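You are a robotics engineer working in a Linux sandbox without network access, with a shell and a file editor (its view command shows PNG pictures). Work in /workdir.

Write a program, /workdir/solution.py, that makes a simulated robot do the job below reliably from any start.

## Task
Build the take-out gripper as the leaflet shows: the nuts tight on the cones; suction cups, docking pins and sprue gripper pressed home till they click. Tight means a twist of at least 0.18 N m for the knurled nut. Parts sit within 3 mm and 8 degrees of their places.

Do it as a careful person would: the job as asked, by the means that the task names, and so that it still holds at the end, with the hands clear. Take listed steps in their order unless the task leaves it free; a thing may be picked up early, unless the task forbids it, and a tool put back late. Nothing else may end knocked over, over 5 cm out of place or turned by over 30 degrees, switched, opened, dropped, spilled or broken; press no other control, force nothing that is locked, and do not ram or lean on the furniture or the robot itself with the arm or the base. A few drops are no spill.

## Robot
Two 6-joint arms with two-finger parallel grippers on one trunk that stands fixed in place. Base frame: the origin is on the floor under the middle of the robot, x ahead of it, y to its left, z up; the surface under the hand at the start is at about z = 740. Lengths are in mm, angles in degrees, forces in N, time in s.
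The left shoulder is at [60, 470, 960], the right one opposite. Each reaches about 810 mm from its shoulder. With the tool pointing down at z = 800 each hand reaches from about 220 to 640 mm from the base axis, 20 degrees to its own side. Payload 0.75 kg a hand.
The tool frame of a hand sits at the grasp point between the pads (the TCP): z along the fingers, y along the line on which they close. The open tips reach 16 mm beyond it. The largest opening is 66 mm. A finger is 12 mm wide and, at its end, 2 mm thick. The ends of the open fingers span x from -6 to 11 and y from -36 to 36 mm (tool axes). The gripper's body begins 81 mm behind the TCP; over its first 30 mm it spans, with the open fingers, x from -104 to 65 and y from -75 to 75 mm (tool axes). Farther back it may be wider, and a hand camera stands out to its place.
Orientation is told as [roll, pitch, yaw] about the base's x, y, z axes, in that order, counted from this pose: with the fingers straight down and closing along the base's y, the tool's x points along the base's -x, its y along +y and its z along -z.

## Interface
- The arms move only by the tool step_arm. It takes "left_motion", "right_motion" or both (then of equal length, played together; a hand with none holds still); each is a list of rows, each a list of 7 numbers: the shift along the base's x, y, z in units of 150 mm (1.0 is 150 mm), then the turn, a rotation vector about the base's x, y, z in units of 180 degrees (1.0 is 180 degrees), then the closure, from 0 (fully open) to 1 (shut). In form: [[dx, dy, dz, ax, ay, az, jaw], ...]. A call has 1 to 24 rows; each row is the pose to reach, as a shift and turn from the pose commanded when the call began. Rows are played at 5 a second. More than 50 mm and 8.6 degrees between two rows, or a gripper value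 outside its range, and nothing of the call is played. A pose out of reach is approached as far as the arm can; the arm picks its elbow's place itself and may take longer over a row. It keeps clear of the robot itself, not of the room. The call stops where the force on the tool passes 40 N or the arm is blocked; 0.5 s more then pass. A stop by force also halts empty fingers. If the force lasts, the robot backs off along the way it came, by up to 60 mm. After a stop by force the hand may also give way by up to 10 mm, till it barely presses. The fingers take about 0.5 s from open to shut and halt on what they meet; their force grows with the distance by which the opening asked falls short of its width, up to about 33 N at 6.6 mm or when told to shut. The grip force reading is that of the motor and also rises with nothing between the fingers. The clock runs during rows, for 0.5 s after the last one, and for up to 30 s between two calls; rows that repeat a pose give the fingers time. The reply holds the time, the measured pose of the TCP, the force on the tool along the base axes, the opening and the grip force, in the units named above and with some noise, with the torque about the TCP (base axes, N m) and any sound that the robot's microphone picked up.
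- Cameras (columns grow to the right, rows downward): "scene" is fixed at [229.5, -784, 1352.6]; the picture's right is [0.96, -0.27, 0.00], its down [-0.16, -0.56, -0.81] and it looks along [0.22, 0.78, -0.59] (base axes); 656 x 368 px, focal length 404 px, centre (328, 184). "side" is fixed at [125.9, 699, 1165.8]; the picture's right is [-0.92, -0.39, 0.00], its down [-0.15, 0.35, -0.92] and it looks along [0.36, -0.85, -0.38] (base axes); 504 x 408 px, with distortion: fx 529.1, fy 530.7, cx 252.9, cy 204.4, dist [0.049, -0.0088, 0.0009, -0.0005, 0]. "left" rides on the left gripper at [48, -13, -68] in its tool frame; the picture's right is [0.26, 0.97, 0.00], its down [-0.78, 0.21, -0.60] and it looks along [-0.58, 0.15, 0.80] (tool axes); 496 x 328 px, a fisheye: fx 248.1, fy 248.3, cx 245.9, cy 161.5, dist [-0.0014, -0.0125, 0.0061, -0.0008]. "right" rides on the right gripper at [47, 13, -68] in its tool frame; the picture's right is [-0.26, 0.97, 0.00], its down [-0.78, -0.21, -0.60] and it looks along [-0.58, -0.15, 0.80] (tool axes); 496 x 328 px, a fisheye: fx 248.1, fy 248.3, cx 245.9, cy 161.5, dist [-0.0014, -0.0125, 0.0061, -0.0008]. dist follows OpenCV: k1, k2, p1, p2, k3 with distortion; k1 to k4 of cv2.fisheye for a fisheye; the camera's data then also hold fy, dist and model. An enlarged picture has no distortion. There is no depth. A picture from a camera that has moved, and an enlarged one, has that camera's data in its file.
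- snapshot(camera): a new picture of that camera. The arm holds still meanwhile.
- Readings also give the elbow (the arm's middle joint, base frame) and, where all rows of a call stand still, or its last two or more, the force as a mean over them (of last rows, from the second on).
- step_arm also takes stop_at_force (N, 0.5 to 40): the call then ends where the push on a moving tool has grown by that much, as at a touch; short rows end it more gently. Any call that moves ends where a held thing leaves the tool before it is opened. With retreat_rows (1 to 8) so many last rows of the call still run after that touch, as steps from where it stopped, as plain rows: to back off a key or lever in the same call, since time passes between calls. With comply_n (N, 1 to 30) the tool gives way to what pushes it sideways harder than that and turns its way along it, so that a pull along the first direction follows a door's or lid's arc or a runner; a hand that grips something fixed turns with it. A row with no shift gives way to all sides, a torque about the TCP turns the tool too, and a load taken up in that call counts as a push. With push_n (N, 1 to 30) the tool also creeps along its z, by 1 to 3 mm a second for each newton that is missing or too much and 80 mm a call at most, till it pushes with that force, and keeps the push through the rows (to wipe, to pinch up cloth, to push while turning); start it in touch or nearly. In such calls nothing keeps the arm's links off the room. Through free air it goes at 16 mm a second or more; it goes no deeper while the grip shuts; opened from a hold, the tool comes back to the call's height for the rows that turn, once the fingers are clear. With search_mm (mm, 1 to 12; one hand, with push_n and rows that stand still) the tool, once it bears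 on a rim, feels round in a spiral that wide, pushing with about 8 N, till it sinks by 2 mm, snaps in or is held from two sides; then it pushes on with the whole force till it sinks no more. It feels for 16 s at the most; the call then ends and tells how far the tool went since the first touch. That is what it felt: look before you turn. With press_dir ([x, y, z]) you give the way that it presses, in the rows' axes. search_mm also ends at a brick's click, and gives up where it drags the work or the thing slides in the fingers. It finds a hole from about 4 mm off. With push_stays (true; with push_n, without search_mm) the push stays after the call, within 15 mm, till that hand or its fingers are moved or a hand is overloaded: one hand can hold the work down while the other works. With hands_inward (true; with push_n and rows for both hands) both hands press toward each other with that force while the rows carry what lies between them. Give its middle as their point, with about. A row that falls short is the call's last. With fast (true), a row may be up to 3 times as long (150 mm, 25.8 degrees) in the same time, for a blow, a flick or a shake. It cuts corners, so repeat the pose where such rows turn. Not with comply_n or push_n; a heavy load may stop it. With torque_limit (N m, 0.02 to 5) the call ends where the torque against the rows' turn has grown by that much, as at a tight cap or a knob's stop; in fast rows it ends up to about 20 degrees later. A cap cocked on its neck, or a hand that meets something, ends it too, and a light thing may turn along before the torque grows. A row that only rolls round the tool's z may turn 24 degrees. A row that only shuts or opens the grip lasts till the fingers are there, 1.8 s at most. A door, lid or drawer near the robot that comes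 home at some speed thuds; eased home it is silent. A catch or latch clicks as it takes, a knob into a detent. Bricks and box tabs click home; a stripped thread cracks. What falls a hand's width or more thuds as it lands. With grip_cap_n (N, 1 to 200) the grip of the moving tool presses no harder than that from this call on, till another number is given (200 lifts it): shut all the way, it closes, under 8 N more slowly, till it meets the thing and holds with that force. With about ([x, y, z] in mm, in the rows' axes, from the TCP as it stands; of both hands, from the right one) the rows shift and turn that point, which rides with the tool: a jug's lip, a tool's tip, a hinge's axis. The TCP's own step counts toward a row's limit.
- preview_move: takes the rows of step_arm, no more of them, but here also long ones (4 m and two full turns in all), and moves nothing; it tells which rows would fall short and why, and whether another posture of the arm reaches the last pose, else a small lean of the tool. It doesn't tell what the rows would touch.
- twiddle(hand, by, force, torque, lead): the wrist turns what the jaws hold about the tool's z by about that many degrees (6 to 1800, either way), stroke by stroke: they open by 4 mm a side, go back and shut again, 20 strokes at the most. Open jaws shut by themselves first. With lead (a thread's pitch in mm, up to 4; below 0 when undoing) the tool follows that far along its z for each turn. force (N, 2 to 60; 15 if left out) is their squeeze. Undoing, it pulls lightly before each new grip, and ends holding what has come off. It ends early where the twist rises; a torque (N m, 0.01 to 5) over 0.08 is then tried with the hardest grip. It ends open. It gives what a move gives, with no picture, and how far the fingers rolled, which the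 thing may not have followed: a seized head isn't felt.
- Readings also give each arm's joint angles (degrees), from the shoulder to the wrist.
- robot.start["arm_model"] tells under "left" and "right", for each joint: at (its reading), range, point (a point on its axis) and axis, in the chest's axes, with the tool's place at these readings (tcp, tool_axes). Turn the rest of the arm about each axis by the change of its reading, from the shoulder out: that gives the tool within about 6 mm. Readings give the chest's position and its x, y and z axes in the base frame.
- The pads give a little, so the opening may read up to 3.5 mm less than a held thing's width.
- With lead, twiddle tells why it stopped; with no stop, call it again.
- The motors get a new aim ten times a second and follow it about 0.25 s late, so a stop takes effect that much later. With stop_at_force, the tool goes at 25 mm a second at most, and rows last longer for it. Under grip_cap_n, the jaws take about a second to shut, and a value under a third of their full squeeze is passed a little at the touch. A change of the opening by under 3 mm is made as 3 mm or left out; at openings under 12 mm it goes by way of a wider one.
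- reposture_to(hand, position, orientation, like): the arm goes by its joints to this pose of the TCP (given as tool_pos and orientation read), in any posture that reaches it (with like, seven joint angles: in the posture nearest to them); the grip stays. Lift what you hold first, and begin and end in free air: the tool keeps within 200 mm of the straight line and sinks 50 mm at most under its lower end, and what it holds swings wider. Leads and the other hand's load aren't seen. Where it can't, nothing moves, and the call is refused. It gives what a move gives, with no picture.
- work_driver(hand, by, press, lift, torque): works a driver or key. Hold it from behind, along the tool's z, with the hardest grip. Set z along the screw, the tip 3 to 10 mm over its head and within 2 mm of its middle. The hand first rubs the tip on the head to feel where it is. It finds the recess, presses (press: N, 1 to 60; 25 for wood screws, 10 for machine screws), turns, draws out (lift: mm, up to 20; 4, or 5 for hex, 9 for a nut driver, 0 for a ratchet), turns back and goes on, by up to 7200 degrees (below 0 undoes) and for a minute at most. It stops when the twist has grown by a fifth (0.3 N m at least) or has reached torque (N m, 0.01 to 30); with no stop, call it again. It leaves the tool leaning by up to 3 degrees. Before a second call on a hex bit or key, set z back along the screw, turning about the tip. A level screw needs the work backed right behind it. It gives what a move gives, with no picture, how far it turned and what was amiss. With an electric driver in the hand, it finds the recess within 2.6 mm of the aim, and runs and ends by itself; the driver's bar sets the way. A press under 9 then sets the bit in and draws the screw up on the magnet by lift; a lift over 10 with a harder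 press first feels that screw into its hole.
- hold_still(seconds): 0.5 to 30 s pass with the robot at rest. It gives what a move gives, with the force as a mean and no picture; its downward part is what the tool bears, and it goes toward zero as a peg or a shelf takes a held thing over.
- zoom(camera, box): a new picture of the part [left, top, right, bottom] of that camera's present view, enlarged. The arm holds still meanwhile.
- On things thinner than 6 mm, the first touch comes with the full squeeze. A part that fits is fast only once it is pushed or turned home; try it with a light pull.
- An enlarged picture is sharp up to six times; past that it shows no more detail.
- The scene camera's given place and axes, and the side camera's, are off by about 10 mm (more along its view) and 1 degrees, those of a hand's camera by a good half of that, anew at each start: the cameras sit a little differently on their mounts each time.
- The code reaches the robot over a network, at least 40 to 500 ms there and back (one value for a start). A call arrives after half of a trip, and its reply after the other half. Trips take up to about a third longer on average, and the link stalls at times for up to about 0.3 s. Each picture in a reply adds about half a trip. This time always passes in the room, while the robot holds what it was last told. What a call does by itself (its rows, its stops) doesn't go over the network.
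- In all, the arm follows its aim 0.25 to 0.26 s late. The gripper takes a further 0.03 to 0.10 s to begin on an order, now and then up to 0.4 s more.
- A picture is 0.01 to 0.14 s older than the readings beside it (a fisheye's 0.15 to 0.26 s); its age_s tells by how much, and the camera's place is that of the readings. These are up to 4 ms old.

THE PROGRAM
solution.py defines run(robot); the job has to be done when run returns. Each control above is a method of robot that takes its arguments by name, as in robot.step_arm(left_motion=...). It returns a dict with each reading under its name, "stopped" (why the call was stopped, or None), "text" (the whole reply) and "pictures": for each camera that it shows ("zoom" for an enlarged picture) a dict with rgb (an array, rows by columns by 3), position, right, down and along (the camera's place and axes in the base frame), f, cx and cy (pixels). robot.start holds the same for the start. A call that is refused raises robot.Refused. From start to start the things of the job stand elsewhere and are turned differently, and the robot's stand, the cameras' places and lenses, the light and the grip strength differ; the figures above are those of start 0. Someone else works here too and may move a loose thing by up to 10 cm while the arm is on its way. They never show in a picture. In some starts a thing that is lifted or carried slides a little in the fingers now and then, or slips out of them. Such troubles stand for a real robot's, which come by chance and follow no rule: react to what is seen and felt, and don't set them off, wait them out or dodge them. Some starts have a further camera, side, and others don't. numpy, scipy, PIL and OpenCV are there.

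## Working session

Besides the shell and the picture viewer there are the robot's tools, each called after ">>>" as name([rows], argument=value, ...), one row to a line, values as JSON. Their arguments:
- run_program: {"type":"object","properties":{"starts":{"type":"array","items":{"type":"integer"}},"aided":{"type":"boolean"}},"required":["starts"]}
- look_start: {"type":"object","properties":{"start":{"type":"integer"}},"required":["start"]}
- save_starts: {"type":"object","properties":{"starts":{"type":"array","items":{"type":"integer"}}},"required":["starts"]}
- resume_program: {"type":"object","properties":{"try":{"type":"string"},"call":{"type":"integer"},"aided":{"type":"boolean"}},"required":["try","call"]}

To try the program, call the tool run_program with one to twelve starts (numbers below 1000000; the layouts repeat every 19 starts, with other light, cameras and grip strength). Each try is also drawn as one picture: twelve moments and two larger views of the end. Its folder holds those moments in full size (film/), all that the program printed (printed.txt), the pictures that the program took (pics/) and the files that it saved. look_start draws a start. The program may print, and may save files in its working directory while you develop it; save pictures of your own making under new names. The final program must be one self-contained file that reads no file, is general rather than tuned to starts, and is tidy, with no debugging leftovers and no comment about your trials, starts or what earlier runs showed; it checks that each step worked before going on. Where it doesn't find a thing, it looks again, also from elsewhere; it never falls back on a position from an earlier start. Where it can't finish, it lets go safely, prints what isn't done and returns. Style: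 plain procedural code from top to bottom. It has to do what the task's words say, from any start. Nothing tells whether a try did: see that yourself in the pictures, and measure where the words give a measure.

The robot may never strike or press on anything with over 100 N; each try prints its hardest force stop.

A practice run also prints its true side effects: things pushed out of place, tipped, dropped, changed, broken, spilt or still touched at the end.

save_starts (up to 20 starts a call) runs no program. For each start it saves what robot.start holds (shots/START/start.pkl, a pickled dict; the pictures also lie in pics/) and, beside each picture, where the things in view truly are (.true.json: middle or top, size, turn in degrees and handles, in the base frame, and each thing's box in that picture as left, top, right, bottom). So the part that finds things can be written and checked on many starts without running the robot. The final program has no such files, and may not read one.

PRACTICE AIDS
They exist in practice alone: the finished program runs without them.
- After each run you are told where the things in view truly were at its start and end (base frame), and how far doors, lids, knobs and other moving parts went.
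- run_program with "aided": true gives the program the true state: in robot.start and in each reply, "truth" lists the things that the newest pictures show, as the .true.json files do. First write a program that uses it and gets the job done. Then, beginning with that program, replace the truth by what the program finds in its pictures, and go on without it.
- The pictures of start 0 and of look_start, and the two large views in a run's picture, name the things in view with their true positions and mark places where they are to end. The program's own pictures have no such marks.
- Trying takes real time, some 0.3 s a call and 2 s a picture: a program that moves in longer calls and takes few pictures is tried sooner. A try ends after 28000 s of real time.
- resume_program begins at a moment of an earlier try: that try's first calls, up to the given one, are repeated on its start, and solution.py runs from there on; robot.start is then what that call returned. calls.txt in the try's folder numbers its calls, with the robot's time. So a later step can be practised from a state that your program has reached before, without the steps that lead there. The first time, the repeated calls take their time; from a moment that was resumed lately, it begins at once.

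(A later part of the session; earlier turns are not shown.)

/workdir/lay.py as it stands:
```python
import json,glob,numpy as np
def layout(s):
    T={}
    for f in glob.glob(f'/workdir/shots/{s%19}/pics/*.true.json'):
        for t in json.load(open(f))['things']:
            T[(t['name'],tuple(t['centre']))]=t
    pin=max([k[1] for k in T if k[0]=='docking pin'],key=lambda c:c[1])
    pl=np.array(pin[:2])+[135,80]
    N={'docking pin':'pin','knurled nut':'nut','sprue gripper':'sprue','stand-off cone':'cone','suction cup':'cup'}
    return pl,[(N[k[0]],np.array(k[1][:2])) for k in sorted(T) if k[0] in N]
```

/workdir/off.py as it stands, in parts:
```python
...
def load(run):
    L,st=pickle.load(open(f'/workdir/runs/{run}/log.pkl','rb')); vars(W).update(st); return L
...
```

View /workdir/start0/pics/000_scene.png

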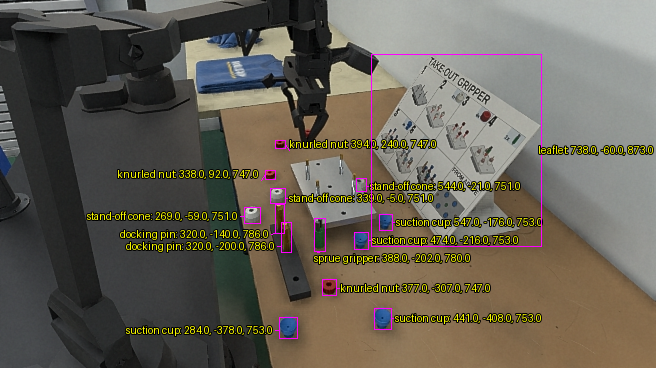

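```bash
cd /workdir && cat t2.py hard.py hard2.py hard3.py mont.py; ls runs; ls v | head -80; python3 -c "
from lay import *
for s in range(19):
    pl,P=layout(s); print(s,pl.round(),' '.join(f'{k[:2]}({x[0]:.0f},{x[1]:.0f})' for k,x in P if k!='pin'))
"
```

```text
exec(open('/workdir/off.py').read())
rows=[]
t0=time.time()
for s in range(19,31):
    L=load(f'010_start{s}'); pl,P=layout(s); W.parts=[]
    T=[(k,on_plate(np.r_[xy-pl,0])[:2]) for k,xy in P]
    for v in views(L):
        for kind in SHAPES:
            fl=RACK_FLOOR if kind=='pin' else TABLE_Z
            for pt in blobs(table_view(v,kind),kind,fl):
                f=standing_part(v,kind,np.r_[pt[:2],fl],12)
                if f is None: continue
                d,i=min((norm(xy-f.foot[:2]),i) for i,(k,xy) in enumerate(T) if k==kind)
                rows.append((s,v.n,kind,i,d,f.share,f.like.seen,f.like.inside,f.like.rim,f.like.table,f.scale,*f.foot[:2],*project(v,f.foot)[0]))
print(time.time()-t0); pickle.dump(rows,open('det.pkl','wb'))
for kind in SHAPES:
    A=np.array([r[4:11] for r in rows if r[2]==kind]); g=A[:,0]<5; b=A[:,0]>10
    print(kind,g.sum(),(~g&~b).sum(),b.sum()); print(' good 2/10/50/90%',*np.percentile(A[g],[2,10,50,90],axis=0),sep='\n   ')
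    if b.any(): print(' bad 50/90/100',*np.percentile(A[b],[50,90,100],axis=0),sep='\n   ')
exec(open('/workdir/lib.py').read())
import json,glob,itertools
def leaflet(s):
    for f in glob.glob(f'/workdir/shots/{s%19}/pics/*.true.json'):
        for t in json.load(open(f))['things']:
            if t['name']=='leaflet':
                yaw=rad(t['yaw']+90); return np.r_[np.array(t['centre'][:2])-96.5*np.array([np.cos(yaw),np.sin(yaw)]),yaw]
def setup(s):
    pl,P=layout(s); W.plate=np.array([*pl,790,0.]); W.leaflet=leaflet(s)
    if W.leaflet is None: W.leaflet=np.array([pl[0]+180,pl[1],0])
    W.parts=[SimpleNamespace(kind=k,foot=np.r_[xy,745. if k=='pin' else 740.]) for k,xy in P]
    W.arm={h:SimpleNamespace(model=np.zeros(17),held=None) for h in HANDS}
def about_x(a): return turn([a,0,0])
def search(part,mode):
    r,H=BULK[part.kind]; best=[]
    for h in HANDS:
      for hd in range(0,360,10):
        C=[];K=[]
        for tilt in range(-45,46,5):
          for roll in ((0,) if mode in('plain','high','off') else (-30,-20,-10,0,10,20,30)):
            R=about_z(rad(hd))@about_x(rad(roll))@about_y(np.pi-rad(tilt)); t=abs(rad(tilt))
            low=2.5+5.5*np.sin(t)+5*np.cos(t)
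            if mode=='tip':
                for off in ((0,0),):
                    p=part.foot+(H-1)*UP-16*R[:,2]
                    if reachable(h,p,R): C.append((p,R));K.append((h,hd,tilt,roll))
                continue
            hs={'plain':{'cone':low,'nut':low,'cup':15,'sprue':33,'pin':48},}.get(mode,{'cone':low+3,'nut':low+5,'cup':low+19,'sprue':50,'pin':62})
            for dx in ((0,) if mode in('plain','high') else (-4,0,4)):
                p=part.foot+hs[part.kind]*UP-11*R[:,2]+dx*R[:,0]
                if reachable(h,p,R): C.append((p,R));K.append((h,hd,tilt,roll,dx))
        if C:
            d=clearance(placed(hand_points(0 if mode=='tip' else 2*r+8),C),[part],30); i=d.argmax(); best.append((round(d[i],1),K[i]))
    return max(best) if best else None
if __name__=='__main__':
  for s in range(19):
    setup(s)
    for part in W.parts:
        b=search(part,'plain')
        if b is None or b[0]<6:
            print(s,part.kind,part.foot[:2],part.foot[:2]-W.plate[:2],'plain',b,*[f'\n      {m} {search(part,m)}' for m in ('high','off','roll','tip')],flush=True)
exec(open('/workdir/hard.py').read().split("if __name__")[0])
rng=np.random.default_rng(0)
def orient(n,maxlean):
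    hd=rng.uniform(0,2*np.pi,n); lean=rng.uniform(0,rad(maxlean),n); spin=rng.uniform(-np.pi,np.pi,n)
    return Rotation.from_euler('ZYZ',np.c_[hd,np.pi-lean,spin]).as_matrix()
TIPC=np.array([[x,y,16.] for x in(-5.5,5.5) for y in(-2,2)])
def best_of(part,h,P,Rs,open_,info):
    ok=np.linalg.norm(P-HAND_LENGTH*Rs[:,:,2]-SHOULDER[h],axis=1)<REACH
    P,Rs,open_,info=P[ok],Rs[ok],open_[ok],info[ok]
    if not len(P): return []
    f=FINGER[np.abs(FINGER[:,0])>=5.4+0.326*np.minimum(16-FINGER[:,2],69)]
    pts=np.concatenate([f+open_[:,None,None]*[0,.5,0],f*[1,-1,1]-open_[:,None,None]*[0,.5,0]],1)
    d=box_distance(P[:,None]+np.einsum('nij,nkj->nki',Rs,pts),on_plate(np.array([0,0,-25.])),np.eye(3),np.r_[PLATE_HALF,25]).min(1)
    out=[]
    for i in np.argsort(-d)[:150]:
        if reachable(h,P[i],Rs[i]):
            c=clearance(placed(hand_points(open_[i]),[(P[i],Rs[i])]),[part],30)[0]; R=Rs[i]
            out.append((round(float(c),1),h,'lean %.0f to %.0f roll %.0f'%(np.degrees(np.arccos(-R[2,2])),np.degrees(np.arctan2(R[1,2],R[0,2])),np.degrees(np.arcsin(R[2,1]))),info[i].round(1).tolist()))
    return out
def hook(part):
    r,H=BULK[part.kind]; out=[]
    for h in HANDS:
        Rs=orient(60000,60); c=np.einsum('nij,kj->nki',Rs,TIPC); low=c[np.arange(len(c)),c[...,2].argmin(1)]
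        P=part.foot+[1.5,0,H-2.5]-low; out+=best_of(part,h,P,Rs,np.zeros(len(P)),np.zeros((len(P),0)))
    return max(out)
def pinch(part,maxoff=5):
    r,H=BULK[part.kind]; out=[]; sh=SHAPES[part.kind]
    S=np.vstack([circle(part.foot+z*UP,rr,24)[0] for z,rr in sh]+[circle(part.foot+z*UP,np.interp(z,*zip(*sh)),24)[0] for z in np.arange(2,H,3)])
    for h in HANDS:
      for rep in range(6):
        n=25000; Rs=orient(n,60); hc=rng.uniform(4,H,n); dx=rng.uniform(-maxoff,maxoff,n)
        P=part.foot+hc[:,None]*UP-16*Rs[:,:,2]+dx[:,None]*Rs[:,:,0]
        k=np.linalg.norm(P-HAND_LENGTH*Rs[:,:,2]-SHOULDER[h],axis=1)<REACH; P,Rs,hc,dx=P[k],Rs[k],hc[k],dx[k]
        if not len(P): continue
        L=np.einsum('nkj,nji->nki',S[None]-P[:,None],Rs); s=16-L[...,2]
        def ext(m):
            ins=(s>m)&(np.abs(L[...,0])<5.5+.326*s-m); y=L[...,1]
            return np.where(ins,y,-99),np.where(ins,y,99)
        a,b=ext(2.); ia,ib=a.argmax(1),b.argmin(1); hi,lo=a.max(1),b.min(1)
        A,B=S[ia]-part.foot,S[ib]-part.foot
        opp=(unit(A[:,:2])*unit(B[:,:2])).sum(1)<-0.9
        a0,b0=ext(-2.); hi0,lo0=a0.max(1),b0.min(1); width=hi0-lo0
        P=P+((hi0+lo0)/2)[:,None]*Rs[:,:,1]; op=width+7
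        tipz=P[:,2]+16*Rs[:,2,2]-5.5*np.abs(Rs[:,2,0])-(op/2+2)*np.abs(Rs[:,2,1])
        k=opp&(hi-lo>0.65*2*r)&(tipz>741.5)&(op<66)
        out+=best_of(part,h,P[k],Rs[k],op[k],np.c_[hc,dx,width,A[:,2],B[:,2]][k])
    return max(out) if out else None
for REACH in (594,601):
  print('REACH',REACH)
  for s,xy in [(0,(544,-21)),(7,(643,139)),(8,(547,-39)),(4,(571,4)),(9,(597,-109)),(11,(608,35)),(17,(512,-10)),(10,(204,-36)),(5,(565,-38)),(15,(625,-143)),(16,(604,7))]:
    setup(s); part=min(W.parts,key=lambda p:norm(p.foot[:2]-xy))
    print(s,part.kind,'hook',part.kind!='cup' and hook(part),'\n     pinch',pinch(part),flush=True)
src=open('/workdir/hard2.py').read().split("for REACH in")[0]
src=src.replace("<-0.9","<OPP").replace("ext(2.)","ext(1.5)").replace("width+7","width+5").replace("0.65*2*r","0.6*2*r").replace("n=25000","n=12000").replace("range(6)","range(14)").replace("hc=rng.uniform(4,H,n)","hc=rng.uniform(H-16,H,n)")
exec(src)
for REACH,OPP in ((598,-.75),(598,-.5)):
  print('REACH',REACH,OPP)
  for s,xy in [(0,(544,-21)),(7,(643,139)),(11,(608,35)),(15,(625,-143)),(16,(604,7))]:
    setup(s); part=min(W.parts,key=lambda p:norm(p.foot[:2]-xy))
    print(s,part.kind,'pinch',pinch(part,13),flush=True)
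import sys,cv2,numpy as np
def mont(fs,out,cols=3,size=None,label=True):
    ims=[cv2.imread(f) if isinstance(f,str) else f for f in fs]
    if size: ims=[cv2.resize(i,(size,int(size*i.shape[0]/i.shape[1])),interpolation=cv2.INTER_AREA) for i in ims]
    H=max(i.shape[0] for i in ims);W=max(i.shape[1] for i in ims)
    o=[]
    for f,i in zip(fs,ims):
        i=cv2.copyMakeBorder(i,0,H-i.shape[0]+2,0,W-i.shape[1]+2,0)
        if label and isinstance(f,str): cv2.putText(i,f.split('/')[-1][:-4],(3,14),0,0.45,(0,255,255),1)
        o.append(i)
    while len(o)%cols:o.append(o[0]*0)
    cv2.imwrite(out,np.vstack([np.hstack(o[k:k+cols]) for k in range(0,len(o),cols)]))
if __name__=='__main__':
    mont(sys.argv[3:],'v/a.png',int(sys.argv[1]),int(sys.argv[2]) or None)
002_start0
003_start0
004_start0
004_start19
004_start38
005_start0
005_start19
006_start10
007_start10
008_start10
009_start10
010_start19
010_start20
010_start21
010_start22
010_start23
010_start24
010_start25
010_start26
010_start27
010_start28
010_start29
010_start30
a.png
b.png
0 [455. -60.] nu(338,92) nu(377,-307) nu(394,240) nu(489,278) sp(388,-202) co(269,-59) co(339,-5) co(447,83) co(544,-21) cu(284,-378) cu(441,-408) cu(474,-216) cu(547,-176)
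1 [405. 140.] nu(306,343) nu(382,448) nu(464,379) nu(505,141) sp(339,-165) co(251,343) co(315,227) co(388,299) co(456,275) cu(219,-33) cu(367,-71) cu(442,-4) cu(510,-14)
2 [405. 140.] nu(283,332) nu(291,416) nu(405,306) nu(520,124) sp(343,-143) co(287,474) co(494,331) co(518,192) co(552,493) cu(308,221) cu(408,-69) cu(500,47) cu(523,-188)
3 [505. -60.] nu(347,-8) nu(401,201) nu(416,44) nu(564,158) sp(641,-278) co(392,-89) co(412,290) co(614,63) co(659,273) cu(320,-113) cu(461,-209) cu(484,-371) cu(618,-141)
4 [455. -60.] nu(298,-3) nu(357,131) nu(412,78) nu(571,4) sp(472,-292) co(264,92) co(381,213) co(458,188) co(600,186) cu(356,-15) cu(376,-338) cu(462,-386) cu(534,-254)
5 [455. -10.] nu(295,93) nu(383,144) nu(547,173) nu(594,88) sp(352,-251) co(331,22) co(353,241) co(424,317) co(474,215) cu(469,-330) cu(495,-162) cu(519,-321) cu(565,-38)
6 [ 355. -110.] nu(222,-35) nu(222,183) nu(294,247) nu(471,167) sp(371,-272) co(206,59) co(360,166) co(457,-206) co(457,-67) cu(273,-228) cu(304,26) cu(312,-384) cu(454,-425)
7 [555.  90.] nu(368,10) nu(457,333) nu(519,365) nu(551,477) sp(594,-59) co(494,273) co(577,242) co(643,139) co(710,383) cu(473,-179) cu(530,-81) cu(571,-256) cu(625,-125)
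8 [ 455. -110.] nu(299,-110) nu(332,171) nu(360,-38) nu(407,131) sp(373,-102) co(478,59) co(490,152) co(547,-39) co(580,208) cu(395,-362) cu(414,-308) cu(514,-248) cu(570,-292)
9 [505. -60.] nu(408,209) nu(419,135) nu(592,101) nu(597,-109) sp(328,62) co(346,161) co(398,73) co(423,358) co(478,189) cu(351,-72) cu(467,-246) cu(477,-398) cu(587,-193)
10 [355. -10.] nu(204,-36) nu(430,172) nu(458,42) nu(470,-8) sp(207,20) co(263,133) co(277,316) co(283,205) co(375,267) cu(236,-360) cu(352,-261) cu(397,-183) cu(473,-114)
11 [505. -10.] nu(334,-20) nu(369,92) nu(392,188) nu(608,35) sp(532,-335) co(399,258) co(454,183) co(505,267) co(553,173) cu(457,-331) cu(460,-149) cu(518,-274) cu(567,-163)
12 [405. -60.] nu(228,-206) nu(305,-7) nu(441,123) nu(526,178) sp(372,-309) co(243,16) co(329,168) co(434,181) co(609,166) cu(335,-232) cu(367,-398) cu(436,-253) cu(523,-102)
13 [ 455. -110.] nu(276,-269) nu(391,179) nu(397,238) nu(505,221) sp(428,-278) co(297,39) co(356,-120) co(397,60) co(511,97) cu(429,-442) cu(441,-360) cu(485,-271) cu(571,-194)
14 [455.  40.] nu(296,152) nu(388,-102) nu(479,298) nu(601,85) sp(275,-4) co(419,348) co(583,-20) co(589,149) co(633,322) cu(346,-285) cu(466,-139) cu(539,-136) cu(566,-330)
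15 [555. -10.] nu(399,-32) nu(403,45) nu(431,105) nu(571,241) sp(579,-167) co(418,175) co(512,225) co(515,142) co(610,138) cu(459,-362) cu(472,-148) cu(493,-228) cu(625,-143)
16 [505.  40.] nu(384,120) nu(405,244) nu(521,427) nu(596,288) sp(595,-219) co(344,298) co(543,216) co(590,367) co(610,157) cu(325,-222) cu(397,-261) cu(517,-178) cu(604,7)
17 [405. -10.] nu(291,172) nu(391,327) nu(512,-10) nu(518,102) sp(385,121) co(289,243) co(411,-152) co(445,372) co(452,283) cu(304,-263) cu(342,-336) cu(487,-128) cu(517,-69)
18 [505.  40.] nu(399,407) nu(422,260) nu(494,228) nu(495,289) sp(502,-175) co(342,87) co(399,184) co(422,37) co(560,195) cu(454,-196) cu(527,-315) cu(550,-140) cu(598,-246)
```

```bash
cd /workdir && cat src/x1.py src/x2.py; cut -c1-190 runs/009_start10/printed.txt | head -120
```

```text
def run(robot):
    robot = Spy(robot)
    P = [('nut', (204, -36)), ('nut', (430, 172)), ('nut', (458, 42)), ('nut', (470, -8)), ('sprue', (207, 20)), ('cone', (263, 133)), ('cone', (277, 316)), ('cone', (283, 205)), ('cone', (375, 267)), ('cup', (236, -360)), ('cup', (352, -261)), ('cup', (397, -183)), ('cup', (473, -114))]
    try:
        x_setup(robot, (355, -10), P)
        x_calibrate('right'); x_calibrate('left'); checkpoint('cal')
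        h = 'left'; S = STUDS[2]
        x_pick(h, near('cone', (283, 205)))
        hd = x_over(h, S, 60); x_inhand(h, False); shot(S + 50 * UP)
        for z in (50, 36, 15, 0): x_down(h, S, z, hd)
        x_release(h); shot(S + 30 * UP); checkpoint('cone')
        x_pick(h, near('nut', (430, 172)))
        hd = x_over(h, S, 60); x_inhand(h, False); checkpoint('nutover')
        for z in (50, 42, 38, 34): x_down(h, S, z, hd); print(foot_now(h))
        shot(S + 40 * UP); x_inhand(h, False); checkpoint('nuton')
        for k in range(3):
            W.tag = 'twiddle'; note_reply(robot.twiddle(hand=h, by=720, force=15, torque=0.25, lead=1.5)); say('twiddled', h); print(foot_now(h), W.reply['text'][-400:].split('chest axes')[-1])
            shot(S + 40 * UP)
    except Exception: print_exc(file=sys.stdout)
    finally: dump()
def run(robot):
    robot = Spy(robot)
    try:
        restore(robot, BLOB); h = 'right'; T = HOLES[0]; C = on_plate(T); arm = W.arm[h]; hd = bearing(h, C)
        for a in W.arm.values(): a.push = 0.
        for dz in (-2, -7): x_down(h, T, dz, hd)
        p, R = put_pose(h, C - 13 * UP, hd)
        ok = x_push(h, p, R, (3, 6, 9, 12, 15))
        x_inhand(h, False); print(truth_near('pin', C))
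        drive(h, [joints_for(h, true_pose(h)[0], R)] * 2, free=False)
        x_release(h, 60); look(h); print(truth_near('pin', C))
        x_top(h, C + 75 * UP, hd, 0, (6, 10, 14, 18, 22, 26, 30)); look(h); print(truth_near('pin', C)); checkpoint('pin')
        travel(h, np.array([330., -100, 960]), attitude(rad(60), 0))
        o = forward(h, arm.command); W.tag = 'probe'
        for hdg, tilt in ((0, 0), (90, 0), (90, 30), (150, 35)):
            for y in (-450, -250, 0):
                out = []
                for z in (760, 800, 850, 900, 950):
                    R = attitude(rad(hdg), rad(tilt)); rv = turn_vector(R @ o[1].T) / np.pi
                    rows = [[*((np.array([x, y, z]) - o[0]) / 150), *rv, 0.] for x in (300, 80)]
                    r = robot.preview_move(right_motion=[[float(x) for x in row] for row in rows])
                    if z == 760 and y == 0 and hdg == 0: print(r['text'])
    finally: print_exc(file=sys.stdout); checkpoint('probed')
    try:
        h = 'left'; use(h); T = HOLES[1]; C = on_plate(T); arm = W.arm[h]
        x_pick(h, near('sprue', (207, 20)), swing=45, tilt=0)
        hd = x_over(h, T, 3); x_inhand(h, False); checkpoint('sprue_over')
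        for dz in (-2, -7): x_down(h, T, dz, hd)
        p, R = put_pose(h, C - 12 * UP, hd)
        ok = x_push(h, p, R, (3, 6, 9, 12, 15, 18))
        x_inhand(h, False); print(truth_near('sprue', C))
        drive(h, [joints_for(h, true_pose(h)[0], R)] * 2, free=False)
        x_release(h, 60); look_at(h, C + 50 * UP, 40); print(truth_near('sprue', C))
    except Exception: print_exc(file=sys.stdout)
    finally: dump()
 205 down -2        [ 361.31 -115.57  843.53] err [-0.33 -0.03  0.09] F [ 1.3 -1.6  1.9] T [-0.09, 0.05, 0.05] gap 15.0 33.0 
 206 down -7        [ 361.77 -114.8   841.77] err [0.12 0.73 3.33] F [-0.2 -0.6  3.9] T [-0.09, 0.15, 0.04] gap 15.0 32.6 
 207 push 3         [ 361.77 -114.68  841.39] err [0.12 0.86 8.95] F [-1.79 -2.32  3.91] T [0.01, -0.05, -0.01] gap 15.0 33.0 
 208 push 6         [ 361.68 -115.09  838.96] err [0.03 0.44 6.52] F [-1.42 -0.71  4.86] T [0.0, -0.03, 0.02] gap 15.0 33.1 
 209 push 9         [ 361.79 -115.33  835.69] err [0.15 0.2  3.25] F [ 1.1   2.86 10.58] T [0.0, -0.01, 0.01] gap 15.0 33.4 
 210 push 12        [ 361.48 -115.32  832.87] err [-0.17  0.21  0.43] F [-1.37  0.56 10.5 ] T [0.02, 0.0, 0.02] gap 15.0 32.7 
['heard: snap']
   inhand [ 0.8   1.16 55.51] -> [ 1.6   1.05 55.83] axis [-0.01 -0.18] -> [-1.33 -0.2 ] share 0.7 [0.17 0.04 0.22] [0.07 0.19 1.  ]
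([355.0, -110.0, 819.0], -102.0, 1)
 213 open           [ 361.43 -116.52  832.78] err [ 0.06 -1.3  -0.19] F [-3.44 -3.25  0.36] T [0.07, -0.03, 0.04] gap 28.0 0.2 
 214 up             [ 361.   -117.8   891.19] err None F [-0.3   0.04 -2.36] T [0.05, -0.01, -0.03] gap 28.0 0.1 
([355.0, -110.0, 819.0], -102.0, 1)
 218 top            [ 360.73 -116.11  883.5 ] err [ 0.35 -0.63  2.58] F [-0.7 -0.8  0.9] T [0.04, -0.05, -0.07] gap 0.0 25.7 
 220 touch          [ 360.11 -115.54  881.34] err [-0.27 -0.05  0.41] F [-2.7 -3.2  0.7] T [-0.1, 0.01, -0.07] gap 0.0 25.9 
 221 push 6         [ 359.45 -118.1   876.17] err [-0.92 -2.61 -4.75] F [-1.14 -1.36  4.62] T [0.05, -0.04, 0.02] gap 0.0 25.9 
 222 push 10        [ 360.6  -117.06  876.01] err [ 0.23 -1.57 -4.91] F [-2.89 -3.91 16.29] T [-0.16, 0.07, 0.02] gap 0.0 26.1 
 223 push 14        [ 361.17 -116.52  876.06] err [ 0.8  -1.03 -4.86] F [-1.62 -2.22 19.27] T [-0.12, 0.05, 0.07] gap 0.0 26.1 
 224 push 18        [ 361.17 -116.52  876.06] err [ 0.8  -1.03 -4.86] F [-2.81 -3.47 20.52] T [-0.1, -0.04, 0.04] gap 0.0 25.7 
 225 push 22        [ 361.17 -116.52  876.06] err [ 0.8  -1.03 -4.86] F [-2.07 -3.03 24.22] T [-0.13, 0.03, 0.03] gap 0.0 26.0 
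 226 push 26        [ 361.19 -116.71  875.98] err [ 0.82 -1.22 -4.95] F [-3.91 -4.94 26.68] T [-0.05, -0.09, 0.06] gap 0.0 25.3 
 227 push 30        [ 361.6  -116.99  875.9 ] err [ 1.22 -1.5  -5.03] F [-3.25 -2.49 31.48] T [-0.06, -0.04, 0.08] gap 0.0 25.8 
 228 unload         [ 361.61 -118.24  876.66] err [ 1.23 -2.75 -4.27] F [-0.2 -0.3 -3.5] T [0.0, -0.04, 0.05] gap 0.0 25.8 
([356.0, -110.0, 819.0], -102.0, 1)
checkpoint pin after call 230
right hand would fall short: row 2 (row 2: the arm would meet the robot's body; short by 158.0 mm and 0.0 degrees; no clear posture reaches the last pose from here)
NoneType: None
checkpoint probed after call 291
 293 hover          [202.64  21.63 835.79] err [ -4.36   1.63 -13.21] F [-1.49  4.33  0.79] T [0.07, 0.04, 0.0] gap 35.7 0.0 
   fit (array([ 6.57, -4.88, -0.12]), np.float64(0.28))
   clear [20.18]
 295 over           [218.32  16.59 840.63] err [ 4.75  1.46 -0.25] F [-1.3  4.8  1. ] T [-0.05, 0.04, 0.12] gap 35.7 0.0 
 296 down           [216.64  17.63 809.56] err [ 3.07  2.51 26.68] F [ 0.5 -0.2  1.7] T [0.05, 0.03, -0.05] gap 35.7 0.2 
 299 settled        [216.11  18.02 808.84] err [ 2.54  2.9  29.96] F [-0.5  1.2  1.4] T [0.06, 0.03, -0.04] gap 35.7 0.0 
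 300 shut           [215.71  17.17 808.65] err [ 2.14  2.05 29.77] F [ 0.46 -0.97  2.78] T [0.08, 0.01, 0.03] gap 20.6 32.6 
 301 lifted         [218.77  14.5  845.64] err None F [ 0.07 -0.38 -3.26] T [-0.06, -0.06, -0.09] gap 20.6 32.9 
   inhand [ 1.21  0.   68.76] -> [ 0.86 -1.92 69.3 ] axis [-0.2  -0.01] -> [1.03 1.61] share 0.64 [0.1  0.05 0.24] [0.14 0.28 1.  ]
   plate True 184 [-0.2   0.57  0.14]
 305 above          [358.43 -17.69 860.96] err [-3.9   0.48 -5.05] F [ 5.5 -9.6 -1.7] T [-0.01, 0.03, 0.05] gap 20.6 32.9 
 306 close          [359.77 -18.53 861.84] err [-2.56 -0.36 -0.17] F [-4.4  6.8  0.6] T [0.02, 0.07, -0.02] gap 20.6 33.1 
 310 aimed          [361.6  -18.27 860.89] err [-0.73 -0.11 -1.12] F [ 1.5 -3.5 -0.4] T [-0.01, 0.05, -0.01] gap 20.6 32.8 
        [-0.27 -0.21  1.88] [ 0.06 -2.09  1.55  0.89 -0.61  0.06  0.22  0.83  0.46  0.14  0.3   0.27]
   inhand [ 0.86 -1.92 69.3 ] -> [ 0.28 -1.16 69.36] axis [1.03 1.61] -> [1.42 1.14] share 0.63 [0.1  0.05 0.26] [0.16 0.28 1.  ]
checkpoint sprue_over after call 311
 312 down -2        [361.41 -16.96 859.2 ] err [-0.93  1.2   2.19] F [-3.7  5.9 -0.4] T [-0.04, -0.06, -0.07] gap 20.6 33.3 
 313 down -7        [361.94 -18.38 858.66] err [-0.4  -0.22  6.65] F [ 0.4 -0.9  8.9] T [0.03, 0.21, -0.03] gap 20.6 33.0 
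 314 push 3         [361.76 -17.66 858.6 ] err [ 0.3  -0.35 11.37] F [ 0.46 -0.85  4.3 ] T [-0.12, -0.06, -0.03] gap 20.6 32.5 
 315 push 6         [361.12 -16.88 858.66] err [-0.34  0.43 11.43] F [ 2.67 -4.    8.77] T [-0.02, 0.15, 0.05] gap 20.6 33.3 
 316 push 9         [361.55 -17.66 858.49] err [ 0.09 -0.36 11.26] F [-1.15  2.94 10.11] T [0.06, 0.19, 0.05] gap 20.6 32.8 
 317 push 12        [361.16 -17.68 858.45] err [-0.3  -0.37 11.22] F [ 3.48 -4.96 16.64] T [0.02, 0.14, 0.06] gap 20.6 32.6 
 318 push 15        [360.66 -17.42 858.52] err [-0.8  -0.11 11.29] F [ 1.28 -0.44 15.33] T [-0.07, 0.0, 0.05] gap 20.6 33.5 
 319 push 18        [359.71 -16.66 858.09] err [-1.75  0.65 10.86] F [-1.5   4.28 18.03] T [-0.13, 0.01, 0.07] gap 20.6 32.7 
   inhand [ 0.86 -1.92 69.3 ] -> [-1.39  1.01 68.55] axis [1.03 1.61] -> [ 3.16 -1.11] share 0.64 [0.1  0.05 0.27] [0.18 0.33 1.  ]
([352.0, -8.0, 831.0], 169.0, 1)
 322 open           [359.22 -15.48 857.95] err [-0.19 -0.02  0.25] F [ 3.64 -6.58 -1.06] T [-0.01, -0.08, -0.02] gap 33.6 0.0 
 323 up             [353.83  -6.99 919.63] err None F [ 0.58 -0.88 -2.2 ] T [-0.09, -0.01, 0.05] gap 33.6 0.0 
([372.0, -53.0, 801.0], -156.0, 90)
```

```bash
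cd /workdir && cat > t3.py <<'E'
import pickle,numpy as np
from lay import layout
np.set_printoptions(precision=2,suppress=True,linewidth=200)
R=pickle.load(open('det.pkl','rb'))
T={'cone':.7,'nut':.7,'cup':.55,'sprue':.5,'pin':-1}
for kind in T:
    rows=[r for r in R if r[2]==kind]; A=np.array([r[4:11] for r in rows])
    ok=(A[:,1]>.33)&(A[:,2]>.55)&(A[:,3]>.5)&(A[:,4]<.3)&(A[:,5]>T[kind])
    g=A[:,0]<6
    print(kind,'true',g.sum(),'accepted',(g&ok).sum(),'false accepted',(~g&ok).sum())
    for r,o,gg in zip(rows,ok,g):
        if o and not gg: print('   F',r[0],r[1],np.array(r[4:]),layout(r[0])[0])
    for s in range(19,31):
        pl,P=layout(s)
        for i,(k,xy) in enumerate(P):
            if k==kind:
                n=sum(1 for r,o,gg in zip(rows,ok,g) if o and gg and r[0]==s and r[3]==i)
                if n<2: print('   few',s,kind,xy,n,sum(1 for r,gg in zip(rows,g) if gg and r[0]==s and r[3]==i))
E
python3 t3.py
```

```text
cone true 422 accepted 303 false accepted 5
   F 20 28 [180.3    0.35   0.95   0.74   0.24   0.83   0.56 641.26 274.07 409.91 319.88] [405. 140.]
   F 20 32 [ 420.07    0.36    0.93    0.91    0.25    0.79    0.55  601.18 -126.14   27.68  242.44] [405. 140.]
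   F 24 44 [  6.34   0.89   1.     0.95   0.05   1.     0.57 479.19 209.17 191.66 336.84] [455. -10.]
   F 26 44 [  7.68   0.78   1.     0.89   0.02   1.     0.5  573.09 242.28 218.71 370.92] [555.  90.]
   F 26 44 [ 10.98   1.     1.     0.92   0.04   1.     0.42 702.94 380.37 293.02 401.2 ] [555.  90.]
   few 26 cone [643. 139.] 0 3
nut true 426 accepted 363 false accepted 2
   F 24 23 [ 10.99   0.38   0.57   0.71   0.02   1.     0.35 586.    73.72 415.49 395.33] [455. -10.]
   F 26 44 [  6.23   1.     1.     0.75   0.     1.     0.56 516.54 362.61 277.36 344.55] [555.  90.]
cup true 399 accepted 331 false accepted 0
   few 29 cup [ 236. -360.] 1 1
sprue true 89 accepted 75 false accepted 6
   F 19 15 [   7.4     0.66    1.      0.54    0.      0.75    0.92  384.16 -206.32  225.64  395.6 ] [455. -60.]
   F 25 26 [  11.22    0.7     1.      0.62    0.      0.78    0.65  375.18 -283.71  175.26  326.21] [ 355. -110.]
   F 25 28 [  30.2     0.59    1.      0.53    0.      0.69    0.68  371.65 -303.18  280.56  336.99] [ 355. -110.]
   F 26 28 [ 14.53   0.59   1.     0.57   0.01   0.51   0.71 603.82 -73.82 154.77 302.58] [555.  90.]
   F 26 36 [  9.63   0.58   0.67   0.71   0.     0.78   0.81 596.43 -71.57 264.1   71.59] [555.  90.]
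   F 26 40 [ 17.26   0.58   1.     0.52   0.     0.61   0.64 602.88 -77.55 175.72 335.01] [555.  90.]
pin true 160 accepted 140 false accepted 0
```

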